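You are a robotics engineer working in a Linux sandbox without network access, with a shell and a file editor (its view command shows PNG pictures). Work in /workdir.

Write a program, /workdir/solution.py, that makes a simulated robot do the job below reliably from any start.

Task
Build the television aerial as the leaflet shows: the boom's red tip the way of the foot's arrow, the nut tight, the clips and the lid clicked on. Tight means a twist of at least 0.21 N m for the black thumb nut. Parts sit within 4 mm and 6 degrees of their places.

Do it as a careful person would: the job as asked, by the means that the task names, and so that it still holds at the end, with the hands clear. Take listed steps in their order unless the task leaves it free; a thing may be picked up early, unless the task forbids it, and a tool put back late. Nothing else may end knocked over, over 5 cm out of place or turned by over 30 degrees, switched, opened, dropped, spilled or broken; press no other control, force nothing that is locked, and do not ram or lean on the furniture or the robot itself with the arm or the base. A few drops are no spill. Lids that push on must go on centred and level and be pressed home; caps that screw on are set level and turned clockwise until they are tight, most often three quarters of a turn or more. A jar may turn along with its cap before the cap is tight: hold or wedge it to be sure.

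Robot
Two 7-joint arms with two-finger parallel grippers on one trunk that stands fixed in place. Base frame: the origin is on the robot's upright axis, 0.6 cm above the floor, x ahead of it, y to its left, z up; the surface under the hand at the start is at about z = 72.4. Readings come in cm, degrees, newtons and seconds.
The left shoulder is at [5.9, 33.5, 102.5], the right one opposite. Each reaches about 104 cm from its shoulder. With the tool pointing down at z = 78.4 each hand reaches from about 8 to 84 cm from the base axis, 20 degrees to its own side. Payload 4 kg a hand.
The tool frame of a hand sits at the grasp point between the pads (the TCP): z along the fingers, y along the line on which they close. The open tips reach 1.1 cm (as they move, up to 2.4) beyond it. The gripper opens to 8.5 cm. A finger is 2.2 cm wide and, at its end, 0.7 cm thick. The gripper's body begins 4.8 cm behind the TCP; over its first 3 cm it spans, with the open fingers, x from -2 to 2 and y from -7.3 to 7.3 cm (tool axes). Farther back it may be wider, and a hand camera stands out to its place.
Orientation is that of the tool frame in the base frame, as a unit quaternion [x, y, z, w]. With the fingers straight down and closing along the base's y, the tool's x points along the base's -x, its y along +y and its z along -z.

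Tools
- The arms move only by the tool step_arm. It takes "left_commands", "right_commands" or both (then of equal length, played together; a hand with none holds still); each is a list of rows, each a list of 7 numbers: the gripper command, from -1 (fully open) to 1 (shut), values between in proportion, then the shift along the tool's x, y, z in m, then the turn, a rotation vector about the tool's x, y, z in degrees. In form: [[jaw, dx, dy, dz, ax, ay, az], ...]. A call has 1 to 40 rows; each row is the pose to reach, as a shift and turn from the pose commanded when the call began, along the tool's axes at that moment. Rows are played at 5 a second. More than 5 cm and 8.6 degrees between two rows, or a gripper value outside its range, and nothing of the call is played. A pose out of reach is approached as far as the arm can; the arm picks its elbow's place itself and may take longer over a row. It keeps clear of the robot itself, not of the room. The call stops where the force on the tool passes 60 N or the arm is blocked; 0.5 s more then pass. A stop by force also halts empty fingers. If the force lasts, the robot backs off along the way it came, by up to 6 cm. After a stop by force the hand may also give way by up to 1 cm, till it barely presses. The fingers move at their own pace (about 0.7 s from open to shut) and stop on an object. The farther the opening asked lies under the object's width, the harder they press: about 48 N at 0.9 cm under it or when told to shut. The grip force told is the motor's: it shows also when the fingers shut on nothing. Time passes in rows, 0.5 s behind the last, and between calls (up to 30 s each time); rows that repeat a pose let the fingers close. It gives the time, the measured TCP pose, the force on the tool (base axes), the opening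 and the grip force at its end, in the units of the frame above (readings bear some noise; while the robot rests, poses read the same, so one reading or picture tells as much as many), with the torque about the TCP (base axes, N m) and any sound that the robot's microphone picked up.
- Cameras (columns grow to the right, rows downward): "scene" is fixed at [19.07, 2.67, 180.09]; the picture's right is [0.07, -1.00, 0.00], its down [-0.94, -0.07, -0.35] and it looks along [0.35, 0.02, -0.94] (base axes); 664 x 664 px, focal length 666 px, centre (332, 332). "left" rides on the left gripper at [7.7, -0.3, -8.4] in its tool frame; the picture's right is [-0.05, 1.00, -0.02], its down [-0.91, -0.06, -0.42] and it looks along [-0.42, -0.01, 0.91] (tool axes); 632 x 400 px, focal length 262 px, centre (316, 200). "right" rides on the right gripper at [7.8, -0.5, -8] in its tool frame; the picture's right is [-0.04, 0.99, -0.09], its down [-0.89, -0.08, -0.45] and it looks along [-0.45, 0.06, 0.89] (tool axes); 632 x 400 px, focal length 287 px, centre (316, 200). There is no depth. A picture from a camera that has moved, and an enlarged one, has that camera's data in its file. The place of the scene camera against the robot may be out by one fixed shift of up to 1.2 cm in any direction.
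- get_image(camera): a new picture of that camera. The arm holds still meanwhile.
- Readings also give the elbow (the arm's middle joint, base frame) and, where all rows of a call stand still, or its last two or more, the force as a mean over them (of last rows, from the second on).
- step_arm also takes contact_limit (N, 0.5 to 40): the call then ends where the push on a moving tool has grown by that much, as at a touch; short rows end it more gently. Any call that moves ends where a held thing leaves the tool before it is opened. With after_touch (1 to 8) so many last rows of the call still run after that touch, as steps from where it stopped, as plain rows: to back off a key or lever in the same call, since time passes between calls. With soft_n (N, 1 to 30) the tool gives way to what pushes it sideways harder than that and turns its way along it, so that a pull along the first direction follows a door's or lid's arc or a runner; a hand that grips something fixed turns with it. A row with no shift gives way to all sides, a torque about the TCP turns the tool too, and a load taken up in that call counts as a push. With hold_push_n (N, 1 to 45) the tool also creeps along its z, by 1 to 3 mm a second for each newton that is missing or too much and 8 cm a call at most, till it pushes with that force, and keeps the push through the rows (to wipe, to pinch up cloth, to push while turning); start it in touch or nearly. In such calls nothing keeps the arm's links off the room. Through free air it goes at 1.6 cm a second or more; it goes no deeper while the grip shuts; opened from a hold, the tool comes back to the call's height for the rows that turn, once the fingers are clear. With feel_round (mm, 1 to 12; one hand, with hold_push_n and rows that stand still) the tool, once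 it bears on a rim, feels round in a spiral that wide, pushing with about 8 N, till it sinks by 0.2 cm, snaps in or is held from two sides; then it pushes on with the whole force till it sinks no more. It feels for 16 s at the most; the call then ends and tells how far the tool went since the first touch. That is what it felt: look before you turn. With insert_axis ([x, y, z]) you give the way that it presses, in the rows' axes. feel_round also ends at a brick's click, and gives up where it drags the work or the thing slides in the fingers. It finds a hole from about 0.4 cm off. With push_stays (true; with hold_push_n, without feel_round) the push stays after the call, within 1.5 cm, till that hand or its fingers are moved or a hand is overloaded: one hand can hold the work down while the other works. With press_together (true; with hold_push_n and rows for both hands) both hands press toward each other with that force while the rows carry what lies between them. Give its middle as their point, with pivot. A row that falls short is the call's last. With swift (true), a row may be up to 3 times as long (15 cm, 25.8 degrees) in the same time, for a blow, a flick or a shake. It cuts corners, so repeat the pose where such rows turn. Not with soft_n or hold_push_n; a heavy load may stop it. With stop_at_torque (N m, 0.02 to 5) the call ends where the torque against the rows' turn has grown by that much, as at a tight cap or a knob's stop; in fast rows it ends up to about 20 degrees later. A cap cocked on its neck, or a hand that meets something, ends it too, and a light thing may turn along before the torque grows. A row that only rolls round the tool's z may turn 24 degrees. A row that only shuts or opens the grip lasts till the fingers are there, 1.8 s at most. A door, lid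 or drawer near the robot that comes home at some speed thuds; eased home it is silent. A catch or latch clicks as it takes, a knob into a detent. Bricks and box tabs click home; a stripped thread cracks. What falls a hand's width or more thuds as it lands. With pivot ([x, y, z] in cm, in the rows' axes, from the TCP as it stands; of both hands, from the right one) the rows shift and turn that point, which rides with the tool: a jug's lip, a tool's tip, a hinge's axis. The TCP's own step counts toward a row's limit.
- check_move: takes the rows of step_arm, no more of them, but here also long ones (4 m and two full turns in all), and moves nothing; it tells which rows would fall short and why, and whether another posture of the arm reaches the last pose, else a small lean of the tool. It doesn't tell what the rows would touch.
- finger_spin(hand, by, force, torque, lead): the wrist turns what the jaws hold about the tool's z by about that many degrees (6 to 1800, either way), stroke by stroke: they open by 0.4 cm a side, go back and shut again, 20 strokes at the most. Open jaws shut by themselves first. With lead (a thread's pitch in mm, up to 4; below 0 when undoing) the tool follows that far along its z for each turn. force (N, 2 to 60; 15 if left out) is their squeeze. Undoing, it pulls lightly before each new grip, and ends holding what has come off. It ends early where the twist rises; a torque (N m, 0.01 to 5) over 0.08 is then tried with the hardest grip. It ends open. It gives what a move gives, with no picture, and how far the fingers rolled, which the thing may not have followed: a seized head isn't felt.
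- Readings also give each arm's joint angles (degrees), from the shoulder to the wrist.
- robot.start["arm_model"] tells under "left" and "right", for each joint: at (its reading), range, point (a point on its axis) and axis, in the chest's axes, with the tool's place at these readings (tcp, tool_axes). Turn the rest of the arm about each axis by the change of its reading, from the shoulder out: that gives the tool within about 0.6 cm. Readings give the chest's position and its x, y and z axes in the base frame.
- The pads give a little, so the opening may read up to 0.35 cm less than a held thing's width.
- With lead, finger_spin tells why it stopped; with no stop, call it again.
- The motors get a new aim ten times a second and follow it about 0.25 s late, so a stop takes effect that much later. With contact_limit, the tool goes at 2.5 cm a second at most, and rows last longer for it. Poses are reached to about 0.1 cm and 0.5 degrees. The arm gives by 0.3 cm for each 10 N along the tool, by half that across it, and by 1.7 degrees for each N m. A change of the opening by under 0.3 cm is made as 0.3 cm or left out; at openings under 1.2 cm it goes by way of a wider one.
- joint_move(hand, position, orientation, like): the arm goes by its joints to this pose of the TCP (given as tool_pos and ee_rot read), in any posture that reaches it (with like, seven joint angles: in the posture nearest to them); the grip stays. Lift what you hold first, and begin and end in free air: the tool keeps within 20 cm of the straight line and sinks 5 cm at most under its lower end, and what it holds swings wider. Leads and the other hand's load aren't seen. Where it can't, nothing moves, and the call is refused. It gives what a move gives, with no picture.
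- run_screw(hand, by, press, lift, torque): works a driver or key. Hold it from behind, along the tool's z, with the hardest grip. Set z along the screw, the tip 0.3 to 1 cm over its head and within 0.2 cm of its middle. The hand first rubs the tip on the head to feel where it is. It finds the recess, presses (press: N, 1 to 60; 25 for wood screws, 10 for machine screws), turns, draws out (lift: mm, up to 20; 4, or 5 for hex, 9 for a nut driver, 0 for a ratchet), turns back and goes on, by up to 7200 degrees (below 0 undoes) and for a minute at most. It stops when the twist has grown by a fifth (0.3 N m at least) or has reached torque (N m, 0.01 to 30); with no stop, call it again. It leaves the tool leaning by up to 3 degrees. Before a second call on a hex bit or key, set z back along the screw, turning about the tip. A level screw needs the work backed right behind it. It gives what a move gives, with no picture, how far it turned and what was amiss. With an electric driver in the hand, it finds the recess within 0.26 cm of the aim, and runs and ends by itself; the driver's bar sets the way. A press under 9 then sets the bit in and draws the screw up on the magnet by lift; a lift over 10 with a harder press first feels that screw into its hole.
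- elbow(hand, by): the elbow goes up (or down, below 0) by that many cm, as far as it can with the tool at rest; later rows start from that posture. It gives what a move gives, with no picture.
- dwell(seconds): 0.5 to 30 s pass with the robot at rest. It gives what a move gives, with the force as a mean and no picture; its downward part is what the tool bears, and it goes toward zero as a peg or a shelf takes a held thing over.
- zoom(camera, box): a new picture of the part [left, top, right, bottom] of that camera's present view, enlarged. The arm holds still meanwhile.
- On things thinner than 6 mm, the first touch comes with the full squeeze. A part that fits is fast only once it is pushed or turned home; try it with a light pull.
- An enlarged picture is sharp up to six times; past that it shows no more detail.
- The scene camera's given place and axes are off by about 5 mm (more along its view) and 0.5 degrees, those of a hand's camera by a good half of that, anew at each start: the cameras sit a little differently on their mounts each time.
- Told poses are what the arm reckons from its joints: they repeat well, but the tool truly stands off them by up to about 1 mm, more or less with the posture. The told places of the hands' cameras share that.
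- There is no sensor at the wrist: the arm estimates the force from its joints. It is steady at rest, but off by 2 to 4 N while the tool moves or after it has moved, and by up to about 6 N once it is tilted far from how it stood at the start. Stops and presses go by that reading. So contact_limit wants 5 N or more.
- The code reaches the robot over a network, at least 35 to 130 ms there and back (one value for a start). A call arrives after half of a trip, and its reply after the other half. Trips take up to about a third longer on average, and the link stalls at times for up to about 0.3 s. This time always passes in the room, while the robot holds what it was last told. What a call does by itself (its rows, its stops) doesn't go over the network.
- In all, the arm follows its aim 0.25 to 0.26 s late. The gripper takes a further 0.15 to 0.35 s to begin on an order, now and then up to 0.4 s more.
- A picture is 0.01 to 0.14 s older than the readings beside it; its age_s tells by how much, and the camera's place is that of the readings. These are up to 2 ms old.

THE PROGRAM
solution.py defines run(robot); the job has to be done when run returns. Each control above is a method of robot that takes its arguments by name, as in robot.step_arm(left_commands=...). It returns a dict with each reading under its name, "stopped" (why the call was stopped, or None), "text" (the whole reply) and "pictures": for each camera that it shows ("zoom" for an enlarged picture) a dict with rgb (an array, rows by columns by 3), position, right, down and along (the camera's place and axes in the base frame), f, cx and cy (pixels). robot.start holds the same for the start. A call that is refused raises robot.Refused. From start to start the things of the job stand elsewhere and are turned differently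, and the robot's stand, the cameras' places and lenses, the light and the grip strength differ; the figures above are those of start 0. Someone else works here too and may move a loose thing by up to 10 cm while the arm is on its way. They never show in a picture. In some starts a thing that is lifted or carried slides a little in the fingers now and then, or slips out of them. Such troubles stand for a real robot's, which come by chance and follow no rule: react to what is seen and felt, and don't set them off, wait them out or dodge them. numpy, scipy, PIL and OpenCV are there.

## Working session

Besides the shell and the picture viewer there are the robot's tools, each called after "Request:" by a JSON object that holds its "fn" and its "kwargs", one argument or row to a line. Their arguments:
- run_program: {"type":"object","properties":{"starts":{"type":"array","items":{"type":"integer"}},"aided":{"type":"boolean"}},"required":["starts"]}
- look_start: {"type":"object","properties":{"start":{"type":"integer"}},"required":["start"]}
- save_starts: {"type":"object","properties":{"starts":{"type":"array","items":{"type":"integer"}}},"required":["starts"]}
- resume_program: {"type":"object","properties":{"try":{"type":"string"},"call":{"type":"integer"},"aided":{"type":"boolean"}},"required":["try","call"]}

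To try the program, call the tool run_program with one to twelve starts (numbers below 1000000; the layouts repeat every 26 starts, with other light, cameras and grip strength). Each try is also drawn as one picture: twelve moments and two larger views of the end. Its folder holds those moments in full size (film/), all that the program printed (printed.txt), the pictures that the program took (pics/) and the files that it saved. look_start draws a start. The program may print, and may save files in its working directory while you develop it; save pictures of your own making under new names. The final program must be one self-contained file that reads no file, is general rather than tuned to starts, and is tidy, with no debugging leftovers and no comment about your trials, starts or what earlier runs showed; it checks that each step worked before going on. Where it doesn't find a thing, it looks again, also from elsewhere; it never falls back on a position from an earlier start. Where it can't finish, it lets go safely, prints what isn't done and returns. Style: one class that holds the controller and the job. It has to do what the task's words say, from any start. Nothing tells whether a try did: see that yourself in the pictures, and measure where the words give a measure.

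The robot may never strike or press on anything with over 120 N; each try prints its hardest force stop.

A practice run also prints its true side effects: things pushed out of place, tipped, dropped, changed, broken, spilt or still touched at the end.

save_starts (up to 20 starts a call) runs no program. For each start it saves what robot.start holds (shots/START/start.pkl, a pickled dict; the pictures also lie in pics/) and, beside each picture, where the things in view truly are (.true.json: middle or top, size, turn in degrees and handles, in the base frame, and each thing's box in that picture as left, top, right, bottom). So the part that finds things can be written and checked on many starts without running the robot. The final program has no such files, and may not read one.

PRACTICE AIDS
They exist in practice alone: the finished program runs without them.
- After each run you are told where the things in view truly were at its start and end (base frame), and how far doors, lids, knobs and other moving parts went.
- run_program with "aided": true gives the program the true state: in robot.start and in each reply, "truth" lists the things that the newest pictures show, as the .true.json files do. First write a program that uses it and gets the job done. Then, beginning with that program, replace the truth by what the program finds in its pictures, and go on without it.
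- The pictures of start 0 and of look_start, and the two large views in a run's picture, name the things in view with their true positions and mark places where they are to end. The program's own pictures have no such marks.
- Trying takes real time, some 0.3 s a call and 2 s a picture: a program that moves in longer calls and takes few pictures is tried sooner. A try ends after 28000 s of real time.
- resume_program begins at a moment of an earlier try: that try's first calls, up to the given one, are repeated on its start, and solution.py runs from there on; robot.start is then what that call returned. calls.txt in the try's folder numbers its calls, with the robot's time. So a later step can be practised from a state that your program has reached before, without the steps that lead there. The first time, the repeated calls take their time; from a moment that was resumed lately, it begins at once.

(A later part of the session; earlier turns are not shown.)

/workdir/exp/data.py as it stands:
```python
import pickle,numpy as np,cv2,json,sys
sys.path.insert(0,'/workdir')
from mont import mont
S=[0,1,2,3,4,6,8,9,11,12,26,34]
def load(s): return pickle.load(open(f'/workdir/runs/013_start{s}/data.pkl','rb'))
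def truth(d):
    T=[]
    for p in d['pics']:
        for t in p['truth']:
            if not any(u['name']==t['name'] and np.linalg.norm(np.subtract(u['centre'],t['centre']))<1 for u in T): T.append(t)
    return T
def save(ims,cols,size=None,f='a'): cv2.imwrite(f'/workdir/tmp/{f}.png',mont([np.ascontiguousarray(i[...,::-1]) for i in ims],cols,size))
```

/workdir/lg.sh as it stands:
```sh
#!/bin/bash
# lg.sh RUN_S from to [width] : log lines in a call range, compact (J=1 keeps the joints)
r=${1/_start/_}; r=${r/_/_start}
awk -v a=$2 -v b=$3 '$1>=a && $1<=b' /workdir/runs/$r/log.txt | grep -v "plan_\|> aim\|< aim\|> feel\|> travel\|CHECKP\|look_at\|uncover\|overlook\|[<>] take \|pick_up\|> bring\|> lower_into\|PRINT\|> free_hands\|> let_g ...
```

```bash
cd /workdir && ./lg.sh 021_53 355 390 200; ls runs/021_53* | head -20
```

```text
356 refit lidP(60.64 18.03 74.44 y157.6 t0.7) True sc 0.87 n144 mv [0.07 0.07 0.17] 0.3 ERR [ 0.05 -0.08 0.07] yaw 157.6/158.0 tilt 0.7/0 z [74.4,75.7]
356 > close_on left lidP(60.64 18.03 74.44 y157.6 t0.7) 74 5.77
357 . l 2 T(60.69 17.89 83.35 y68 l-1,0) F [0.7,1.8,0.8] w 5.83 g 0.1 
358 . l 17 {6.0} T(60.67 18.05 77.01 y68 l-1,0) F [0.7,0.5,1.3] w 5.83 g 0.0 
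359 . l 2 T(60.69 18.05 77.09 y68 l-1,0) F [0.4,0.4,1.3] w 4.32 g 90.4 
360 . l 11 {10.0} T(60.69 18.05 81.11 y68 l-1,0) F [0.9,0.4,-1.1] w 4.32 g 90.6 
360 < fetch left
360 > seat left lid@0
361 . joint l 0 T(60.69 17.98 90.13 y68 l-1,0) F [1.4,1.3,-1.0] w 4.32 g 90.5 
362 . joint l 0 T(54.42 6.77 90.11 y46 l-1,-0) F [-0.9,-4.7,1.0] w 1.08 g 2.2 STOP stopped: the held thing left the tool [heard: thud]
362 RAISE the lid slipped out of the fingers
362 > recover
362 > withdraw
363 . l 2 T(54.89 7.74 90.08 y47 l-0,0) F [0.5,0.3,1.7] w 2.09 g 0.1 
364 . l 5 T(54.94 7.66 95.14 y47 l-0,0) F [0.1,1.5,0.0] w 2.09 g 0.0 
364 > hunt lidP(54.36 6.72 87.46 y136.2 t0.8)
364 > views_over [54.36 6.72 87.46]
365 . joint l 0 T(53.32 -0.31 103.53 y-0 l15,0) F [0.5,0.6,-0.3] w 2.09 g 0.2 
366 . l 2 T(53.32 -0.30 103.51 y-0 l15,0) F [0.6,0.6,-0.3] w 8.52 g 0.1 
372 . joint l 0 T(45.36 6.78 103.50 y0 l15,0) F [2.2,0.6,1.3] w 8.52 g 0.1 
378 . joint l 0 T(53.37 14.75 103.53 y0 l15,-0) F [-0.1,0.1,0.7] w 8.52 g 0.2 
383 < views_over [view view view]
383 find lid [371,377,383] {near: array([54.36,6.72,87.46]),tumbled: True,height: 0.0} lidT(56.57 10.19 75.51 y-37 l2,4) ERR [-0. -0.07 -0.12] yaw 142.9/143.0 tilt 175.3/0 z [74.4,75.7] cpu 1
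383 > install lid@0
383 > fetch lid P(34.21 -8.97 82.05 y88.4 t0.2)
383 > move_aside lidT(56.57 10.19 75.51 y-37 l2,4)
383 RAISE no way to grip the lid
383 > recover
383 > withdraw
383 > install lid@0
383 > fetch lid P(34.21 -8.97 82.05 y88.4 t0.2)
383 > move_aside lidT(56.57 10.19 75.51 y-37 l2,4)
383 RAISE no way to grip the lid
383 > recover
383 > withdraw
383 > install lid@0
383 > fetch lid P(34.21 -8.97 82.05 y88.4 t0.2)
383 > move_aside lidT(56.57 10.19 75.51 y-37 l2,4)
383 RAISE no way to grip the lid
383 > recover
383 > withdraw
383 > install lid@0
383 > fetch lid P(34.21 -8.97 82.05 y88.4 t0.2)
383 > move_aside lidT(56.57 10.19 75.51 y-37 l2,4)
383 RAISE no way to grip the lid
383 > recover
383 > withdraw
383 > install lid@0
383 > fetch lid P(34.21 -8.97 82.05 y88.4 t0.2)
383 > move_aside lidT(56.57 10.19 75.51 y-37 l2,4)
383 RAISE no way to grip the lid
383 > recover
383 > withdraw
383 > install lid@0
383 > fetch lid P(34.21 -8.97 82.05 y88.4 t0.2)
383 > move_aside lidT(56.57 10.19 75.51 y-37 l2,4)
383 RAISE no way to grip the lid
383 > recover
383 > withdraw
383 > leave left
384 . joint l 0 T(39.93 41.98 102.99 y-0 l-0,-0) F [1.3,0.2,0.1] w 8.52 g 0.1 
384 > leave rightls: cannot access 'runs/021_53*': No such file or directory
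```

```bash
cd /workdir && for s in 53 55 57 58 59 60 61 62; do echo == $s; grep -n "DROP\|find \(lid\|nut\|balun\).*tumbled\|RAISE" runs/021_start$s/log.txt | sed -E 's/ +/ /g; s/\{near.*\}//' | cut -d: -f2- | cut -c1-170; done
```

```text
== 53
 110 113.0 DROP boomP(45.22 -3.00 77.82 y87.9 t0.3)
 112 115.7 RAISE the boom slipped out of the fingers
 260 563.0 DROP reflectorP(57.26 12.99 85.07 y82.0 t0.6)
 262 565.7 RAISE the reflector slipped out of the fingers
 362 729.4 RAISE the lid slipped out of the fingers
 383 741.2 find lid [371, 377, 383] {'near': array([54.36, 6.72, 87.46]), 'tumbled': True, 'height': 0.0} lidT(56.57 10.19 75.51 y-37 l2,4) ERR [-0. -0.07 -0.12] yaw 142.
 383 741.2 RAISE no way to grip the lid
 383 741.2 RAISE no way to grip the lid
 383 741.2 RAISE no way to grip the lid
 383 741.2 RAISE no way to grip the lid
 383 741.2 RAISE no way to grip the lid
 383 741.2 RAISE no way to grip the lid
== 55
 247 677.8 DROP reflectorP(51.50 2.93 82.54 y-89.6 t45.7)
 249 680.5 RAISE the reflector slipped out of the fingers
 330 827.4 DROP balunP(45.28 -0.38 85.66 y-133.9 t27.0)
 332 830.3 RAISE the balun slipped out of the fingers
 352 843.7 find balun [340, 346, 352] {'near': array([39.64, -6.09, 86.23]), 'tumbled': True, 'height': 0.0} balunP(44.27 -2.96 72.84 y31.5 t1.0) ERR [-0.02 -0.07 0.08] y
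 381 898.1 DROP lidP(58.94 14.58 86.84 y48.1 t0.2)
 383 901.2 RAISE the lid slipped out of the fingers
 403 912.3 find lid [391, 397, 403] {'near': array([53.42, 8.8 , 86.79]), 'tumbled': True, 'height': 0.0} lidT(57.06 12.24 74.80 y-131 l-1,-1) ERR [-0.05 0.02 -0.04] yaw 
 448 986.5 RAISE the lid doesn't go into its seat
 450 990.6 RAISE the lid slipped out of the fingers
 471 1003.2 find lid [459, 465, 471] {'near': array([53.91, -7.14, 81.95]), 'tumbled': True, 'height': 0.0} lidT(52.55 -7.16 74.71 y-120 l3,4) ERR [-0.02 -0.11 -0.13] yaw
 634 1295.1 DROP yellowP(51.21 -19.68 83.07 y86.7 t57.1)
 636 1297.8 RAISE the yellow slipped out of the fingers
 699 1385.2 RAISE the orange slipped out of the fingers
 749 1450.9 DROP orangeP(71.96 -19.15 79.93 y50.6 t0.9)
 751 1454.0 RAISE the orange slipped out of the fingers
== 57
 129 143.6 DROP boomP(27.42 1.98 75.85 y87.9 t0.1)
 131 146.4 RAISE the boom slipped out of the fingers
 287 621.0 DROP balunP(45.53 -5.78 83.79 y91.7 t2.0)
 289 624.0 RAISE the balun slipped out of the fingers
 309 637.1 find balun [297, 303, 309] {'near': array([38.88, -7.83, 84.11]), 'tumbled': True, 'height': 0.0} balunT(47.44 -5.10 73.85 y-85 l-2,0) ERR [ 1.92 0.6 -11.36] y
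 388 786.4 DROP blueP(52.50 -26.47 82.06 y14.2 t86.2)
 390 789.2 RAISE the blue slipped out of the fingers
 547 1048.4 RAISE the yellow isn't where it was
== 58
 109 113.7 DROP boomP(40.24 7.34 76.50 y87.7 t0.1)
 111 116.4 RAISE the boom slipped out of the fingers
 188 237.8 DROP nutP(62.47 -20.62 84.02 y16.2 t3.5)
 190 240.7 RAISE the nut slipped out of the fingers
 210 249.9 find nut [198, 204, 210] {'near': array([ 57.06, -14.71, 84.06]), 'tumbled': True, 'height': 0.0} nutT(48.47 -22.96 75.70 y180 l0,-1) ERR [-14.03 -2.37 -10.23]
 332 648.0 DROP balunP(55.71 6.98 85.30 y-13.7 t0.4)
 334 650.9 RAISE the balun slipped out of the fingers
 354 663.3 find balun [342, 348, 354] {'near': array([51.34, 0.85, 85.48]), 'tumbled': True, 'height': 0.0} balunT(57.53 3.77 76.20 y-14 l2,0) ERR [-0.05 0.07 -0. ] yaw 1
 474 869.7 DROP blueP(69.47 -12.92 78.78 y87.9 t71.5)
 476 872.4 RAISE the blue slipped out of the fingers
 543 967.0 RAISE the yellow isn't where it was
 603 1055.3 DROP yellowP(66.12 -14.11 80.65 y23.1 t75.9)
 605 1058.0 RAISE the yellow slipped out of the fingers
== 59
 155 195.4 DROP boomP(34.12 2.91 84.02 y94.8 t0.1)
 157 198.1 RAISE the boom slipped out of the fingers
 163 208.1 RAISE the boom isn't in its seat
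 256 589.0 DROP dipoleP(61.08 35.24 83.05 y102.1 t1.6)
 258 591.9 RAISE the dipole slipped out of the fingers
 335 714.2 RAISE the reflector isn't where it was
 357 730.1 RAISE no way to grip the reflector
 499 982.9 DROP blueP(54.92 -4.58 86.58 y119.4 t53.5)
 501 985.7 RAISE the blue slipped out of the fingers
 524 1009.2 RAISE no way to grip the blue
 534 1044.3 DROP blueP(65.34 -19.65 86.54 y102.9 t0.6)
 536 1047.0 RAISE the blue slipped out of the fingers
 606 1188.6 RAISE the blue isn't where it was
 715 1367.3 DROP yellowP(54.21 -10.70 79.67 y106.6 t58.7)
 717 1370.2 RAISE the yellow slipped out of the fingers
 796 1491.9 RAISE the orange has shifted in the fingers
 800 1500.3 DROP orangeP(53.12 -3.01 83.51 y92.5 t50.1)
 802 1503.0 RAISE the orange slipped out of the fingers
== 60
 111 125.8 DROP blueP(57.08 -10.08 81.64 y-90.6 t88.8)
 113 128.7 RAISE the blue slipped out of the fingers
 224 325.3 DROP nutP(53.26 2.75 83.31 y-5.6 t0.3)
 226 328.4 RAISE the nut slipped out of the fingers
 247 343.3 find nut [235, 241, 247] {'near': array([45.32, 3. , 83.25]), 'tumbled': True, 'height': 0.0} nutP(50.62 3.07 74.22 y0.1 t5.7) ERR [0.1 0.19 0.1 ] yaw 0.1/156.
 281 595.8 RAISE the dipole isn't where it was
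 309 623.3 DROP dipoleP(61.85 38.43 82.11 y95.6 t2.0)
 311 626.4 RAISE the dipole slipped out of the fingers
 375 715.1 RAISE the reflector isn't where it was
 403 742.4 DROP reflectorP(61.70 34.74 85.05 y93.1 t0.5)
 405 745.2 RAISE the reflector slipped out of the fingers
 485 871.1 RAISE the fingers met something over the balun
 490 876.3 RAISE the balun isn't where it was
 509 885.6 find balun [497, 503, 509] {'near': array([58.11, 52.75, 74.21]), 'tumbled': True, 'height': 0.0} balunP(57.87 51.81 74.08 y168.7 t0.3) ERR [-0.03 0.01 0.05] y
 530 919.6 RAISE the lid isn't where it was
 549 932.0 find lid [537, 543, 549] {'near': array([67.31, 39.37, 74.07]), 'tumbled': True, 'height': 0.0} lidP(66.19 38.63 73.90 y7.1 t2.8) ERR [-0.08 0.03 -0.14] yaw 7.
 636 1099.2 RAISE the blue isn't where it was
 756 1307.9 RAISE the yellow isn't where it was
 828 1423.4 DROP orangeP(55.42 -3.05 84.93 y61.5 t0.3)
 830 1426.6 RAISE the orange slipped out of the fingers
 915 1549.9 DROP orangeP(67.65 -14.16 77.26 y129.4 t77.7)
 917 1553.0 RAISE the orange slipped out of the fingers
== 61
 188 268.0 DROP nutP(51.44 -4.52 83.52 y-26.5 t0.3)
 190 271.0 RAISE the nut slipped out of the fingers
 195 278.3 RAISE the nut isn't where it was
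 214 288.1 find nut [202, 208, 214] {'near': array([43.54, 3.16, 80.81]), 'tumbled': True, 'height': 0.0} nutT(54.38 9.78 74.86 y180 l0,1) ERR [-0.11 -0.01 0.09] yaw 0.0/
 268 615.8 DROP dipoleP(64.98 2.83 82.48 y75.6 t2.1)
 270 619.3 RAISE the dipole slipped out of the fingers
 355 759.0 DROP reflectorP(72.92 36.34 79.42 y125.1 t1.2)
 357 761.9 RAISE the reflector slipped out of the fingers
 500 981.1 RAISE the blue can't be seated as it is held
 515 1009.5 DROP blueP(57.39 5.28 85.52 y59.6 t0.3)
 517 1012.4 RAISE the blue slipped out of the fingers
 612 1168.3 DROP yellowP(46.67 -0.08 87.31 y91.6 t18.5)
 614 1171.0 RAISE the yellow slipped out of the fingers
 729 1351.0 DROP orangeP(61.17 -23.11 83.58 y79.2 t1.1)
 731 1353.9 RAISE the orange slipped out of the fingers
== 62
 111 113.0 DROP yellowP(54.04 -10.30 81.45 y-111.2 t89.5)
 113 115.7 RAISE the yellow slipped out of the fingers
 238 568.3 DROP dipoleP(62.30 31.19 82.56 y89.5 t1.0)
 240 571.2 RAISE the dipole slipped out of the fingers
 477 966.4 RAISE the blue can't be seated as it is held
 658 1287.3 DROP orangeP(43.66 5.69 87.87 y82.9 t27.1)
 660 1290.0 RAISE the orange slipped out of the fingers
```

```bash
cd /workdir && grep -h "find \(lid\|nut\|balun\).*tumbled" runs/0{1,2}*/log.txt -H | sed -E 's/ +/ /g; s/\{.near.*\}//; s/runs\///; s/\/log.txt//' | cut -c1-200
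```

```text
018_start6: 315 732.2 find balun [303, 309, 315]  balunP(49.79 -4.09 73.85 y109.1 t0.2) ERR [-0.01 0.01 0.06] yaw 109.1/-71.0 tilt 0.2/0 z [73.8, 75.4] cpu 1
018_start9: 160 331.1 find balun [148, 154, 160]  balunP(74.85 7.97 73.60 y127.5 t0.4) ERR [-0.05 0.06 0.04] yaw 127.5/127.0 tilt 0.4/0 z [73.6, 75.3] cpu 1
020_start8: 321 635.4 find balun [309, 315, 321]  balunP(56.70 9.93 74.08 y123.0 t0.6) ERR [0.1 0.02 0.05] yaw 123.0/-57.0 tilt 0.6/0 z [74.1, 75.6] cpu 1
021_start53: 383 741.2 find lid [371, 377, 383]  lidT(56.57 10.19 75.51 y-37 l2,4) ERR [-0. -0.07 -0.12] yaw 142.9/143.0 tilt 175.3/0 z [74.4, 75.7] cpu 1
021_start55: 352 843.7 find balun [340, 346, 352]  balunP(44.27 -2.96 72.84 y31.5 t1.0) ERR [-0.02 -0.07 0.08] yaw 31.5/31.0 tilt 1.0/0 z [72.8, 74.3] cpu 1
021_start55: 403 912.3 find lid [391, 397, 403]  lidT(57.06 12.24 74.80 y-131 l-1,-1) ERR [-0.05 0.02 -0.04] yaw 48.7/-131.0 tilt 178.3/0 z [73.6, 74.9] cpu 1
021_start55: 471 1003.2 find lid [459, 465, 471]  lidT(52.55 -7.16 74.71 y-120 l3,4) ERR [-0.02 -0.11 -0.13] yaw 60.0/60.0 tilt 175.1/180 z [73.6, 74.9] cpu 1
021_start57: 309 637.1 find balun [297, 303, 309]  balunT(47.44 -5.10 73.85 y-85 l-2,0) ERR [ 1.92 0.6 -11.36] yaw 94.8/92.0 tilt 178.3/2 z [83.6, 85.3] cpu 1
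021_start58: 210 249.9 find nut [198, 204, 210]  nutT(48.47 -22.96 75.70 y180 l0,-1) ERR [-14.03 -2.37 -10.23] yaw -0.0/-134.0 tilt 179.4/3 z [83.9, 86.0] cpu 1
021_start58: 354 663.3 find balun [342, 348, 354]  balunT(57.53 3.77 76.20 y-14 l2,0) ERR [-0.05 0.07 -0. ] yaw 166.0/166.0 tilt 178.4/180 z [74.6, 76.2] cpu 1
021_start60: 247 343.3 find nut [235, 241, 247]  nutP(50.62 3.07 74.22 y0.1 t5.7) ERR [0.1 0.19 0.1 ] yaw 0.1/156.0 tilt 5.7/0 z [74.1, 75.9] cpu 1
021_start60: 509 885.6 find balun [497, 503, 509]  balunP(57.87 51.81 74.08 y168.7 t0.3) ERR [-0.03 0.01 0.05] yaw 168.7/-11.0 tilt 0.3/0 z [74.1, 75.6] cpu 1
021_start60: 549 932.0 find lid [537, 543, 549]  lidP(66.19 38.63 73.90 y7.1 t2.8) ERR [-0.08 0.03 -0.14] yaw 7.1/7.0 tilt 2.8/0 z [74.1, 75.4] cpu 1
021_start61: 214 288.1 find nut [202, 208, 214]  nutT(54.38 9.78 74.86 y180 l0,1) ERR [-0.11 -0.01 0.09] yaw 0.0/-92.0 tilt 179.2/180 z [72.8, 74.8] cpu 1
```

```bash
cd /workdir && ./lg.sh 021_55 403 530 170 | grep -v "joint\| \. [lr] "
```

```text
403 < views_over [view view view]
403 find lid [391,397,403] {near: array([53.42,8.8 ,86.79]),tumbled: True,height: 0.0} lidT(57.06 12.24 74.80 y-131 l-1,-1) ERR [-0.05 0.02 -0.04] yaw 48.7/-131.0 tilt 17
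403 > install lid@0
403 > fetch lid P(35.17 -10.32 81.34 y94.3 t0.6)
404 > inspect left lidT(57.06 12.24 74.80 y-131 l-1,-1)
406 refit lidT(57.13 12.20 74.86 y-131 l-0,-0) True sc 0.89 n144 mv [ 0.07 -0.04 0.06] 1.4 ERR [ 0.03 -0. 0.01] yaw 48.8/-131.0 tilt 179.7/0 z [73.6,74.9]
406 > close_on left lidT(57.13 12.20 74.86 y-131 l-0,-0) 0 5.84
410 > hand_over left P(35.17 -10.32 81.34 y94.3 t0.6)
416 refit_held lidP(50.54 2.06 86.95 y-64.8 t89.8) sc 0.83 n132 mv [ 0.05 -0.08 -0.03] 0.2 sc 0.83 n132 mv [ 0.07 -0.1 -0.03] 0.3 ERR [ 0.11 -0.13 0.05] yaw -64.8/25.0 ti
416 > close_on right lidP(50.54 2.06 86.95 y-64.8 t89.8) 216 6.51
422 < hand_over right
422 < fetch right cpu 1.1
422 > seat right lid@0
427 refit_held lidP(35.16 -10.29 83.73 y94.4 t2.9) sc 0.83 n140 mv [0. 0.05 0.04] 2.5 sc 0.83 n140 mv [0. 0.07 0.07] 2.9 ERR [ 0.05 -0.03 0.17] yaw 94.4/94.0 tilt 2.9/179
427 refit_aerial sc 0.74 n567 mv [ 0.01 -0.02 -0.01] 0.1 [ERR [ 0.08 -0.03 -0.03] yaw 94.0/94.0 tilt 0.3/0 z [78.0,79.9]]
427 refit dipoleP(35.20 -10.31 78.59 y94.6 t0.6) True sc 0.66 n346 mv [ 0. 0. -0.02] 0.3 ERR [ 0.09 -0.03 0.06] yaw 94.6/94.0 tilt 0.6/0 z [78.5,81.7]
433 refit_held lidP(35.15 -10.31 83.65 y94.5 t0.7) sc 0.85 n140 mv [0.03 0.02 0.02] 0.2 sc 0.85 n140 mv [0.03 0.02 0.03] 0.3 ERR [0.05 0.09 0.19] yaw 94.5/94.0 tilt 0.7/1
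433 refit_aerial sc 0.73 n553 mv [ 0.01 0.01 -0. ] 0.1 [ERR [ 0.08 -0.02 -0.03] yaw 94.1/94.0 tilt 0.3/0 z [78.0,79.9]]
433 refit dipoleP(35.19 -10.31 78.57 y94.6 t0.7) True sc 0.66 n346 mv [-0.02 -0. -0.02] 0.2 ERR [ 0.09 -0.03 0.04] yaw 94.6/94.0 tilt 0.7/0 z [78.5,81.7]
439 refit_held lidP(35.19 -10.33 83.63 y94.8 t0.8) sc 0.84 n140 mv [ 0. -0.01 0. ] 0.1 sc 0.84 n140 mv [ 0. -0.01 0. ] 0.1 ERR [-0.01 0.07 0.17] yaw 94.8/95.0 tilt 0.8/17
439 refit_aerial sc 0.74 n547 mv [ 0. -0.01 0. ] 0.0 [ERR [ 0.09 -0.02 -0.02] yaw 94.1/94.0 tilt 0.3/0 z [78.0,79.9]]
439 refit dipoleP(35.18 -10.31 78.54 y94.5 t0.8) True sc 0.67 n346 mv [-0.01 -0. -0.03] 0.2 ERR [ 0.08 -0.04 0.01] yaw 94.5/94.0 tilt 0.8/0 z [78.5,81.7]
445 refit_held lidP(35.12 -10.36 83.62 y94.4 t0.8) sc 0.84 n140 mv [-0.01 0.01 -0. ] 0.1 sc 0.84 n140 mv [-0.01 0.01 -0. ] 0.1 ERR [0.01 0.03 0.16] yaw 94.4/94.0 tilt 0.8
445 refit_aerial sc 0.73 n553 mv [ 0.01 -0.01 0.01] 0.1 [ERR [ 0.08 -0.03 -0.01] yaw 94.2/94.0 tilt 0.3/0 z [78.0,79.9]]
445 refit dipoleP(35.18 -10.32 78.54 y94.5 t0.8) True sc 0.66 n350 mv [-0.01 0. -0.01] 0.1 ERR [ 0.08 -0.04 0.01] yaw 94.5/94.0 tilt 0.8/0 z [78.5,81.7]
448 RAISE the lid doesnt go into its seat
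448 > recover
448 > withdraw
449 > set_down right
449 > free_place right
449 < free_place P(57.98 -7.47 73.61 y49.2 t0.0)
450 RAISE the lid slipped out of the fingers
450 > recover
450 > withdraw
452 > hunt lidP(53.91 -7.14 81.95 y57.8 t0.5)
452 > views_over [53.91 -7.14 81.95]
471 < views_over [view view view]
471 find lid [459,465,471] {near: array([53.91,-7.14,81.95]),tumbled: True,height: 0.0} lidT(52.55 -7.16 74.71 y-120 l3,4) ERR [-0.02 -0.11 -0.13] yaw 60.0/60.0 tilt 175.
471 > install lid@0
471 > fetch lid P(35.18 -10.36 81.25 y94.5 t0.8)
472 > inspect right lidT(52.55 -7.16 74.71 y-120 l3,4)
474 refit lidT(52.58 -7.20 74.71 y-120 l2,5) True sc 0.81 n144 mv [ 0.03 -0.04 0.01] 1.3 ERR [ 0. -0.14 -0.13] yaw 60.3/60.0 tilt 174.6/180 z [73.6,74.9]
474 refit orangeP(58.04 -15.03 73.65 y86.7 t1.3) True sc 0.74 n84 mv [-0.06 -0.12 0.14] 0.4 ERR [-0.07 0. 0.07] yaw 86.7/86.0 tilt 1.3/0 z [73.6,76.4]
474 > close_on right lidT(52.58 -7.20 74.71 y-120 l2,5) 145 6.41
478 > hand_over right P(35.18 -10.36 81.25 y94.5 t0.8)
487 refit_held lidP(52.42 -2.54 86.86 y126.4 t90.0) sc 0.85 n128 mv [-0.21 -0.08 -0.09] 1.1 sc 0.85 n126 mv [-0.25 -0.16 -0.09] 5.0 ERR [-0.14 0.05 -0.04] yaw 126.4/-161.
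487 > close_on left lidP(52.42 -2.54 86.86 y126.4 t90.0) 72 5.94
493 < hand_over left
493 < fetch left cpu 1.5
493 > seat left lid@0
498 refit_held lidP(35.19 -10.31 83.47 y-85.3 t1.5) sc 0.85 n130 mv [-0. 0.06 -0.1 ] 1.0 sc 0.85 n130 mv [-0.01 0.06 -0.12] 1.2 ERR [-0.02 -0.03 0.11] yaw -85.3/94.0 tilt
498 refit_aerial sc 0.85 n888 mv [-0.14 0.02 -0.06] 0.2 [ERR [-0.02 -0. -0.06] yaw 94.0/94.0 tilt 0.4/0 z [78.0,79.9]]
498 refit dipoleP(35.07 -10.34 78.48 y93.6 t0.8) True sc 0.80 n239 mv [ 0.04 -0.04 0.01] 0.7 ERR [-0.04 -0.06 -0.05] yaw 93.6/94.0 tilt 0.8/0 z [78.5,81.7]
504 refit_held lidP(35.02 -10.36 83.56 y-86.4 t1.2) sc 0.88 n128 mv [0.01 0.02 0.02] 0.5 sc 0.88 n128 mv [0.01 0.02 0.02] 0.5 ERR [0.02 0.02 0.1 ] yaw -86.4/93.0 tilt 1.2
504 refit_aerial sc 0.85 n907 mv [0. 0.02 0.03] 0.1 [ERR [-0.03 0.01 -0.04] yaw 94.0/94.0 tilt 0.4/0 z [78.0,79.9]]
504 refit dipoleP(35.08 -10.32 78.52 y93.7 t0.7) True sc 0.79 n242 mv [ 0.01 -0. 0.01] 0.2 ERR [-0.03 -0.04 -0.01] yaw 93.7/94.0 tilt 0.7/0 z [78.5,81.7]
506 < bring [left lidP(35.15 -10.38 81.35 y-86.4 t0.7)] cpu 2.3
508 > check_seated left lidP(35.15 -10.38 81.35 y-86.4 t0.7) lid@0 0.40
511 refit_aerial sc 0.83 n920 mv [-0.01 -0.01 0.03] 0.1 [ERR [-0.03 0. -0.01] yaw 94.0/94.0 tilt 0.4/0 z [78.0,79.9]]
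511 refit dipoleP(35.08 -10.34 78.55 y93.6 t0.7) True sc 0.68 n171 mv [ 0.01 -0. 0. ] 0.1 ERR [-0.03 -0.05 0.02] yaw 93.6/94.0 tilt 0.7/0 z [78.5,81.7]
511 refit lidP(35.12 -10.35 81.40 y93.5 t0.8) True sc 0.88 n144 mv [0.06 0.01 0.13] 0.8 ERR [ 0.01 -0.05 0.14] yaw 93.5/93.0 tilt 0.8/0 z [81.3,82.6]
511 > install blue@-7.6
511 > fetch blue P(34.69 -5.39 78.49 y94.0 t0.4)
513 > inspect right blueP(55.28 -18.59 73.53 y59.6 t0.8)
516 refit blueP(55.22 -18.64 73.63 y59.4 t0.8) True sc 0.75 n231 mv [-0.06 -0.05 0.09] 0.3 ERR [-0.06 -0.05 0.04] yaw 59.4/-120.0 tilt 0.8/0 z [73.6,76.4]
516 refit orangeP(58.04 -15.01 73.69 y86.1 t0.6) True sc 0.65 n129 mv [0. 0.01 0.04] 1.2 ERR [-0.05 -0. 0.11] yaw 86.1/86.0 tilt 0.6/0 z [73.6,76.4]
516 > close_on right blueP(55.22 -18.64 73.63 y59.4 t0.8) 39 2.40
520 < fetch right cpu 1.5
520 > seat right blue@-7.6
525 refit_held blueP(34.63 -5.37 81.02 y93.8 t0.8) sc 0.83 n168 mv [-0.01 -0.01 -0.22] 0.3 sc 0.83 n168 mv [-0.07 -0.01 -0.29] 0.8 ERR [-0.05 0.02 0.04] yaw 93.8/-86.0 ti
525 refit_aerial sc 0.83 n905 mv [-0. 0.03 -0.01] 0.1 [ERR [-0.03 0.03 -0.04] yaw 94.0/94.0 tilt 0.3/0 z [78.0,79.9]]
525 refit boomP(34.19 1.84 78.07 y94.0 t0.3) True sc 0.89 n184 mv [-0. -0. 0.] 0.0 ERR [-0.03 0.02 -0.04] yaw 94.0/94.0 tilt 0.3/0 z [78.0,79.9]
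527 < bring [right blueP(34.70 -5.35 78.70 y93.8 t0.4)] cpu 1.9
529 > check_seated right blueP(34.70 -5.35 78.70 y93.8 t0.4) blue@-7.6 0.70
```

```bash
cd /workdir/exp && export OMP_NUM_THREADS=1 && ls ../runs/021_start55/v | sort -n | awk '$1>400 && $1<490' | tr '\n' ' '; ls ../runs/021_start61/v | sort -n | awk '$1>190 && $1<240' | tr '\n' ' '; ls ../runs/021_start60/v | sort -n | awk '$1>215 && $1<260' | tr '\n' ' '; cat lib.py | head -60; python3 rl.py 021_55:406 021_55:474 021_61:217 021_60:250
```

```text
46.pkl 403.pkl 405.pkl 406.pkl 415.pkl 416.pkl 426.pkl 427.pkl 432.pkl 433.pkl 438.pkl 439.pkl 444.pkl 445.pkl 459.pkl 465.pkl 471.pkl 473.pkl 474.pkl 486.pkl 487.pkl 20.pkl 194.pkl 195.pkl 202.pkl 208.pkl 214.pkl 216.pkl 217.pkl 227.pkl 228.pkl 238.pkl 239.pkl 217.pkl 218.pkl 235.pkl 241.pkl 247.pkl 251.pkl 252.pkl 259.pkl import glob,time
from data import *
for f in sorted(glob.glob('/workdir/src/*.py')): exec(compile(open(f).read(),f,'exec'))
np.set_printoptions(precision=2,suppress=True,linewidth=170)
def cam_of(p):
    T=np.eye(4); T[:3,:3]=Rotation.from_matrix(np.c_[p['right'],p['down'],p['along']]).as_matrix(); T[:3,3]=p['position']; return T
def tool_of(p):
    T=np.eye(4); T[:3,3],T[:3,:3]=p['pose']; return T
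def view_of(p,C=np.eye(4),screen=True):
    v=make_view(p,p['hand'],cam_of(p)@C,[body(hand_model(round(p['width'],1),False),tool_of(p))] if screen else []); v.rgb=p['rgb']; return v
def draw(v,items,k=1,crop=None):
    im=cv2.resize(v.rgb if hasattr(v,'rgb') else np.clip(np.exp(v.tone)-25,0,255).astype('u1'),None,fx=k,fy=k,interpolation=cv2.INTER_CUBIC); A=[]
    for m,T in items:
        P=outline(m,T,v)[0]
        for u in (project(v,P)+.5)*k-.5: cv2.circle(im,(int(u[0]*16),int(u[1]*16)),16,(255,0,255),-1,cv2.LINE_AA,4); A.append(u)
    if crop and A:
        c=(np.min(A,0)+np.max(A,0))/2; x=int(np.clip(c[0]-crop[0]/2,0,max(0,im.shape[1]-crop[0]))); y=int(np.clip(c[1]-crop[1]/2,0,max(0,im.shape[0]-crop[1]))); im=im[y:y+crop[1],x:x+crop[0]]
    return im
def calib(d,h):
    ps=[p for p in d['pics'] if p['tag']=='fingers' and p['hand']==h]
    pairs=[(pad_model(p['width']),view_of(p,screen=False)) for p in ps]
    T=tool_of(ps[1]); r=fit(pairs,T,.3,.3,pivot=carry(inv(T),pairs[0][1].eye))
    cam=pairs[1][1].camera
    return inv(cam)@T@inv(r.pose)@cam,r,pairs
def upgrade(*things):
    for t in things:
        for m in (getattr(t,'model',None),getattr(t,'floor',None)):
            if m is not None and not hasattr(m,'low'): m.low,m.high=m.points.min(0),m.points.max(0); m.middle=(m.low+m.high)/2Traceback (most recent call last):
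  File "/workdir/exp/rl.py", line 22, in <module>
    if name.isdigit(): ims.append(cv2.resize(lv(run,name).rgb,(632,400),interpolation=cv2.INTER_AREA)); continue
                                             ~~^^^^^^^^^^
  File "/workdir/exp/rl.py", line 5, in lv
    d=pickle.load(open(f'/workdir/runs/{run}/v/{i}.pkl','rb')); rgb=cv2.imdecode(d.pop('png'),1)
                  ~~~~^^^^^^^^^^^^^^^^^^^^^^^^^^^^^^^^^^^^^^^
FileNotFoundError: [Errno 2] No such file or directory: '/workdir/runs/021_start60/v/250.pkl'
```

```bash
cd /workdir/exp && export OMP_NUM_THREADS=1 && python3 rl.py 021_55:406 021_55:474 021_61:217 021_60:252
```

```text
(no output)
```

View /workdir/tmp/a.png

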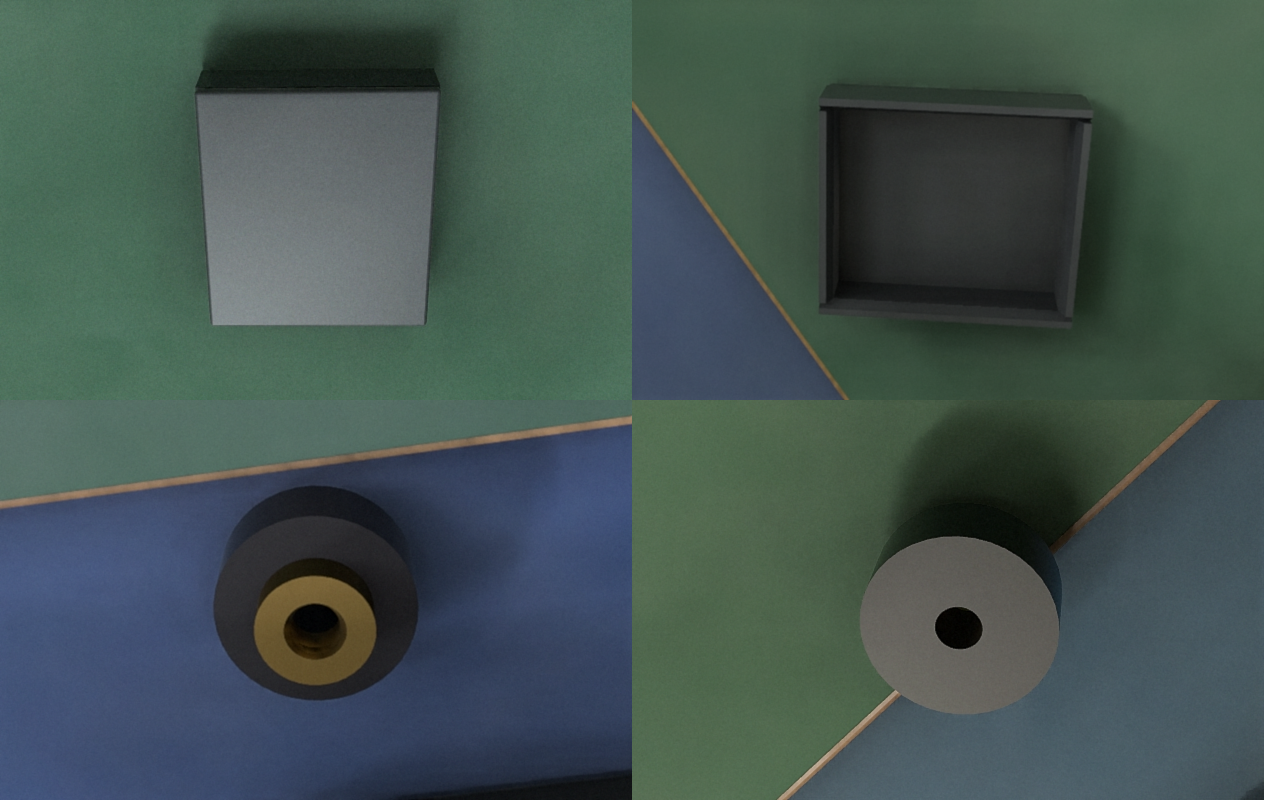

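```bash
cd /workdir && for n in 281 375 490 530 636 756; do ./lg.sh 021_60 $n $((n+22)) 175 | grep "refit\|find\|RAISE" | sed -E 's/\{near.*\}//' | head -3; done; ./lg.sh 021_60 478 490 170
```

```text
281 refit dipoleP(61.92 45.66 74.12 y94.8 t0.4) False sc 0.52 n605 mv [ 0.13 -0.53 0.15] 3.7 ERR [1.13 0.85 0.04] yaw 94.8/95.0 tilt 0.4/0 z [74.1,77.3]
281 RAISE the dipole isnt where it was
300 find dipole [288,294,300]  dipoleP(60.77 44.78 74.11 y95.3 t0.6) ERR [-0.02 -0.01 0.02] yaw 95.3/95.0 tilt 0.6/
375 refit reflectorP(59.63 49.45 74.09 y92.2 t2.5) False sc 0.52 n218 mv [ 0.11 -0.36 -0.1 ] 2.7 ERR [ 1.03 0.71 -0.05] yaw 92.2/92.0 tilt 2.5/0 z [74.1,77.0]
375 RAISE the reflector isnt where it was
394 find reflector [382,388,394]  reflectorP(58.63 48.72 74.15 y92.3 t1.0) ERR [ 0.03 -0.05 0.01] yaw 92.3/92.0 til
490 refit balunP(58.11 52.75 74.21 y170.0 t1.6) False sc 0.58 n334 mv [ 0.08 -0.03 0.08] 3.5 ERR [0.2 0.97 0.17] yaw 170.0/-11.0 tilt 1.6/0 z [74.1,75.6]
490 RAISE the balun isnt where it was
509 find balun [497,503,509]  balunP(57.87 51.81 74.08 y168.7 t0.3) ERR [-0.03 0.01 0.05] yaw 168.7/-11.0 tilt 0.3/
530 refit lidP(67.31 39.37 74.07 y7.0 t0.3) False sc 0.56 n128 mv [-0.06 -0.69 0. ] 0.7 ERR [1.01 0.77 0.03] yaw 7.0/7.0 tilt 0.3/0 z [74.1,75.4]
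530 RAISE the lid isnt where it was
549 find lid [537,543,549]  lidP(66.19 38.63 73.90 y7.1 t2.8) ERR [-0.08 0.03 -0.14] yaw 7.1/7.0 tilt 2.8/0 z [74.1
636 refit blueP(62.19 -27.25 74.13 y-0.2 t86.1) False sc 0.50 n232 mv [-0.63 -0.18 0.01] 1.3 ERR [ 0.65 0.84 -0.07] yaw -0.2/-120.0 tilt 86.1/87 z [72.8,75.8]
636 RAISE the blue isnt where it was
655 find blue [643,649,655]  blueP(61.51 -28.07 74.37 y2.9 t93.2) ERR [-0.04 0.11 -0.02] yaw 2.9/-120.0 tilt 93.2
756 refit yellowP(59.26 -27.13 74.14 y-166.8 t85.5) False sc 0.47 n270 mv [-0.63 -0.24 0.14] 3.6 ERR [ 0.44 1.03 -0.05] yaw -166.8/-48.0 tilt 85.5/87 z [72.8,75.7]
756 RAISE the yellow isnt where it was
775 find yellow [763,769,775]  yellowP(58.94 -27.97 74.38 y-161.8 t91.8) ERR [0.15 0.07 0.03] yaw -161.8/-48.0 ti
478 . joint r 0 T(62.00 -29.04 103.97 y-0 l0,0) F [-1.8,2.6,-1.4] w 8.52 g 0.1 
479 . joint l 0 T(58.80 52.56 83.44 y-11 l1,2) F [3.0,-1.4,-0.4] w 0.0 g 69.0 
479 > inspect left balunP(59.10 52.86 73.78 y169.0 t2.4)
480 . l 2 T(58.79 52.56 83.44 y-11 l1,2) F [3.2,-1.2,-0.4] w 8.52 g 0.0 
482 refit balunP(58.11 52.75 74.21 y170.0 t1.6) True sc 0.59 n342 mv [-0.99 -0.11 0.42] 3.5 ERR [0.2 0.97 0.17] yaw 170.0/-11.0 tilt 1.6/0 z [74.1,75.6]
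482 > close_on left balunP(58.11 52.75 74.21 y170.0 t1.6) 74 2.87
483 . l 2 T(58.79 52.56 83.44 y-11 l1,2) F [3.1,-1.2,-0.5] w 2.87 g 0.1 
484 . l 16 {6.0} T(58.20 52.82 77.94 y-10 l1,-1) F [2.0,-0.8,0.2] w 2.87 g 0.0 STOP row 16: touch 
485 . l 1 T(58.20 52.77 78.13 y-10 l1,-1) F [1.9,-0.6,-2.4] w 2.87 g 0.1 
485 RAISE the fingers met something over the balun
485 > recover
485 > withdraw
486 . l 5 T(58.13 52.88 83.23 y-10 l1,-1) F [1.6,-2.2,-1.4] w 2.87 g 0.0 
486 > install balun@0
486 > fetch balun P(39.79 -9.47 81.23 y94.9 t0.9)
487 . joint l 0 T(59.51 52.73 83.72 y-10 l-9,0) F [1.2,-0.6,-0.3] w 2.87 g 0.2 
487 > inspect left balunP(58.11 52.75 74.21 y170.0 t1.6)
488 . l 2 T(59.41 52.77 83.69 y-10 l-9,0) F [0.5,-0.6,-0.3] w 8.52 g 0.0 
490 refit balunP(58.11 52.75 74.21 y170.0 t1.6) False sc 0.58 n334 mv [ 0.08 -0.03 0.08] 3.5 ERR [0.2 0.97 0.17] yaw 170.0/-11.0 tilt 1.6/0 z [74.1,75.6]
490 RAISE the balun isnt where it was
490 > recover
490 > withdraw
```

```bash
cd /workdir && ./lg.sh 021_60 90 281 150 | grep "refit \|find\|RAISE\|STOP\|> [a-z_]*$\|DROP" | sed -E 's/\{near.*\}//; s/\[[0-9,]{20,}\] \{\}//; s/ yaw .*//' | head -70
```

```text
101 find boom  boomP(53.54 15.41 74.09 y95.2 t0.0) ERR [0.02 0. 0.01]
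101 find yellow  yellowP(59.26 -27.13 74.14 y-166.8 t85.5) ERR [ 0.04 0.13 -0.05]
101 find yellow  yellowP(75.34 -12.25 74.98 y113.3 t93.0) ERR [-0.04 -0.01 0.01]
101 find orange  orangeP(60.85 -12.53 74.09 y41.2 t0.4) ERR [-0.05 0.07 -0.05]
101 find orange  orangeP(85.82 -27.51 74.11 y134.5 t93.0) ERR [ 23.9 -13.87 -1.57]
101 find blue  blueP(62.19 -27.25 74.13 y-0.2 t86.1) ERR [ 0.05 0.04 -0.07]
101 find blue  blueP(51.53 -14.37 73.96 y-76.1 t88.3) ERR [-0.22 -0.68 -0.79]
101 find dipole  dipoleP(61.92 45.66 74.12 y94.8 t0.4) ERR [ 0.03 -0.05 0.04]
101 find lid  lidP(67.30 39.42 74.02 y7.2 t0.6) ERR [ 0. 0.02 -0.02]
101 find reflector  reflectorP(59.63 49.45 74.09 y92.2 t2.5) ERR [ 0.03 -0.09 -0.05]
101 find nut  nutP(59.83 -5.45 74.04 y-0.0 t0.3) ERR [-0.07 -0.05 -0.07]
101 find balun  balunP(59.10 52.86 73.78 y169.0 t2.4) ERR [-0.03 0.13 -0.25]
101 > place_foot
105 refit blueP(51.73 -13.70 74.66 y-75.2 t87.5) True sc 0.86 n279 mv [0.2 0.66 0.7 ] 2.6 ERR [-0.01 -0.02 -0.07]
105 refit orangeP(60.85 -12.53 74.09 y41.2 t0.4) False sc 0.42 n12 mv [0.02 0.02 0.01] 0.5 ERR [-0.05 0.07 -0.05]
111 DROP blueP(57.08 -10.08 81.64 y-90.6 t88.8)
113 RAISE the blue slipped out of the fingers
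113 > recover
113 > withdraw
133 find blue [121,127,133]  blueP(57.27 -8.65 75.00 y63.9 t92.5) ERR [0.01 0.06 0.04] yaw
133 > place_foot
137 refit boomP(53.56 15.39 74.10 y95.2 t0.0) True sc 0.91 n250 mv [ 0.02 -0.01 0.01] 0.1 ERR [ 0.03 -0.01 0.01]
137 refit footP(64.30 26.34 74.09 y22.1 t0.1) True sc 0.82 n91 mv [ 0.07 0.09 -0.06] 0.1 ERR [ 0.1 0.05 -0.04]
137 refit orangeP(60.85 -12.53 74.09 y41.2 t0.4) False sc 0.00 n0 mv [0. 0. 0.] 0.0 ERR [ 0.05 -0.23 -0.05]
137 refit blueP(57.27 -8.65 75.00 y63.9 t92.5) False sc 0.00 n0 mv [0. 0. 0.] 0.0 ERR [0.01 0.06 0.04]
137 refit nutP(59.83 -5.45 74.04 y-0.0 t0.3) False sc 0.00 n0 mv [0. 0. 0.] 0.0 ERR [-0.07 -0.85 -0.07]
151 refit footP(64.23 26.22 74.14 y22.0 t0.1) True sc 0.89 n587 mv [-0.07 -0.12 0.05] 0.2 ERR [ 0.04 -0.07 0.01]
151 refit lidP(67.31 39.37 74.07 y7.0 t0.3) True sc 0.79 n65 mv [ 0.02 -0.06 0.05] 0.9 ERR [ 0.01 -0.03 0.03]
158 . l 10 {8.0} T(38.64 2.87 78.27 y95 l1,-10) F [0.2,2.9,-1.7] w 2.36 g 87.0 STOP row 10: touch 
163 refit footP(38.57 3.15 73.37 y95.1 t0.1) True sc 0.87 n586 mv [0.11 0.15 0.02] 0.2 ERR [-0.03 0.06 0.04]
163 refit boomP(29.30 4.97 73.32 y95.6 t0.1) True sc 0.81 n184 mv [ 0.03 -0.03 0.01] 0.1 ERR [-0.02 -0.04 0.04]
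167 refit boomP(29.30 4.98 73.35 y95.7 t0.1) True sc 0.92 n251 mv [-0. 0.01 0.02] 0.2 ERR [-0.03 -0.02 0.06]
175 refit footP(38.59 3.11 73.41 y95.1 t0.2) True sc 0.76 n117 mv [ 0.01 -0.01 0.01] 0.1 ERR [-0.02 0.02 0.08]
177 . l 20 {7.0} T(38.25 6.42 81.46 y-85 l1,-0) F [3.1,0.9,2.2] w 1.48 g 86.3 STOP row 20: touch 
182 refit footP(38.63 3.09 73.40 y95.1 t0.2) True sc 0.89 n351 mv [-0.01 -0. 0. ] 0.1 ERR [0.03 0.01 0.07]
182 refit boomP(38.62 3.04 78.72 y94.9 t0.1) True sc 0.92 n232 mv [-0.01 -0.07 -0.07] 0.2 ERR [-0.01 -0.06 0.04]
186 refit nutP(59.16 -5.35 74.11 y-0.0 t0.5) True sc 0.83 n126 mv [-0.66 0.1 0.07] 0.3 ERR [-0.04 -0.05 -0. ]
186 refit orangeP(60.85 -12.53 74.09 y41.2 t0.4) False sc 0.35 n108 mv [ 0.14 0.2 -0.17] 1.8 ERR [ 0.85 0.67 -0.05]
186 refit blueP(57.27 -8.65 75.00 y63.9 t92.5) False sc 0.57 n124 mv [-0.44 -0.18 0.13] 1.0 ERR [0.81 0.86 0.04]
190 refit nutP(59.13 -5.38 74.11 y-0.0 t0.6) True sc 0.88 n158 mv [-0.03 -0.03 -0. ] 0.6 ERR [-0.07 -0.07 -0.01]
190 refit orangeP(60.25 -12.49 74.37 y43.2 t1.7) True sc 0.72 n127 mv [-0.6 0.05 0.28] 2.8 ERR [0.28 0.68 0.23]
190 refit blueP(56.90 -8.79 75.34 y62.6 t90.7) True sc 0.73 n116 mv [-0.37 -0.13 0.34] 2.5 ERR [0.47 0.71 0.43]
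202 refit blueP(56.56 -9.49 75.09 y64.3 t91.0) True sc 0.82 n239 mv [-0.33 -0.7 -0.25] 1.7 ERR [0.1 0.03 0.17]
202 refit orangeP(60.08 -12.95 74.39 y45.7 t1.7) True sc 0.74 n93 mv [-0.17 -0.46 0.02] 2.7 ERR [0.08 0.21 0.25]
205 refit blueP(56.55 -9.54 75.10 y64.0 t92.9) True sc 0.82 n228 mv [-0.02 -0.05 0.01] 2.0 ERR [ 0.09 -0.02 0.12]
205 refit orangeP(60.08 -13.05 74.32 y46.3 t1.0) True sc 0.70 n78 mv [ 0. -0.11 -0.07] 1.0 ERR [0.07 0.12 0.18]
211 . r 10 {6.0} T(60.33 -3.81 77.04 y-26 l0,-0) F [-0.9,-0.4,1.4] w 0.77 g 86.8 STOP row 10: touch 
218 refit nutP(60.66 4.98 74.10 y5.1 t0.1) True sc 0.86 n132 mv [0.01 0.05 0.02] 0.2 ERR [-0.04 -0.02 -0.02]
224 DROP nutP(53.26 2.75 83.31 y-5.6 t0.3)
226 RAISE the nut slipped out of the fingers
226 > recover
226 > withdraw
247 find nut [235,241,247]  nutP(50.62 3.07 74.22 y0.1 t5.7) ERR [0.1 0.19 0.1 ]
252 refit nutP(50.51 2.86 74.10 y-0.0 t1.2) True sc 0.89 n144 mv [-0.11 -0.22 -0.12] 4.5 ERR [ 0.01 0.04 -0.02]
260 refit footP(38.67 3.09 73.46 y95.2 t0.2) True sc 0.87 n352 mv [ 0.02 -0.01 0.02] 0.1 ERR [ 0.06 -0. 0.13]
262 . l 13 {7.0} T(38.54 3.16 83.62 y-40 l-0,0) F [1.4,-1.8,-2.9] w 2.69 g 86.6 STOP row 9: touch 
269 . finge l 0 {by: 1800,lead: 1.0,torque: 0.45} T(38.61 3.07 83.40 y-103 l1,1) F [2.6,-0.1,0.5] w 3.96 g 0.2 STOP the twist at the wrist rose to the
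270 . finge l 0 {by: 1800,lead: 1.0,torque: 0.45} T(38.61 3.07 83.44 y-103 l0,1) F [1.8,-0.9,1.3] w 4.05 g 0.1 STOP the twist at the wrist rose to the
277 refit footP(38.63 3.06 73.48 y95.1 t0.2) True sc 0.83 n255 mv [-0.01 -0.02 0. ] 0.1 ERR [ 0.03 -0.03 0.15]
277 refit nutP(38.65 3.11 80.21 y95.1 t0.2) True sc 0.88 n140 mv [ 0.01 0.04 -0.12] 0.1 ERR [0.05 0.01 0.1 ]
281 refit dipoleP(61.92 45.66 74.12 y94.8 t0.4) False sc 0.52 n605 mv [ 0.13 -0.53 0.15] 3.7 ERR [1.13 0.85 0.04]
281 RAISE the dipole isnt where it was
281 > recover
281 > withdraw
```

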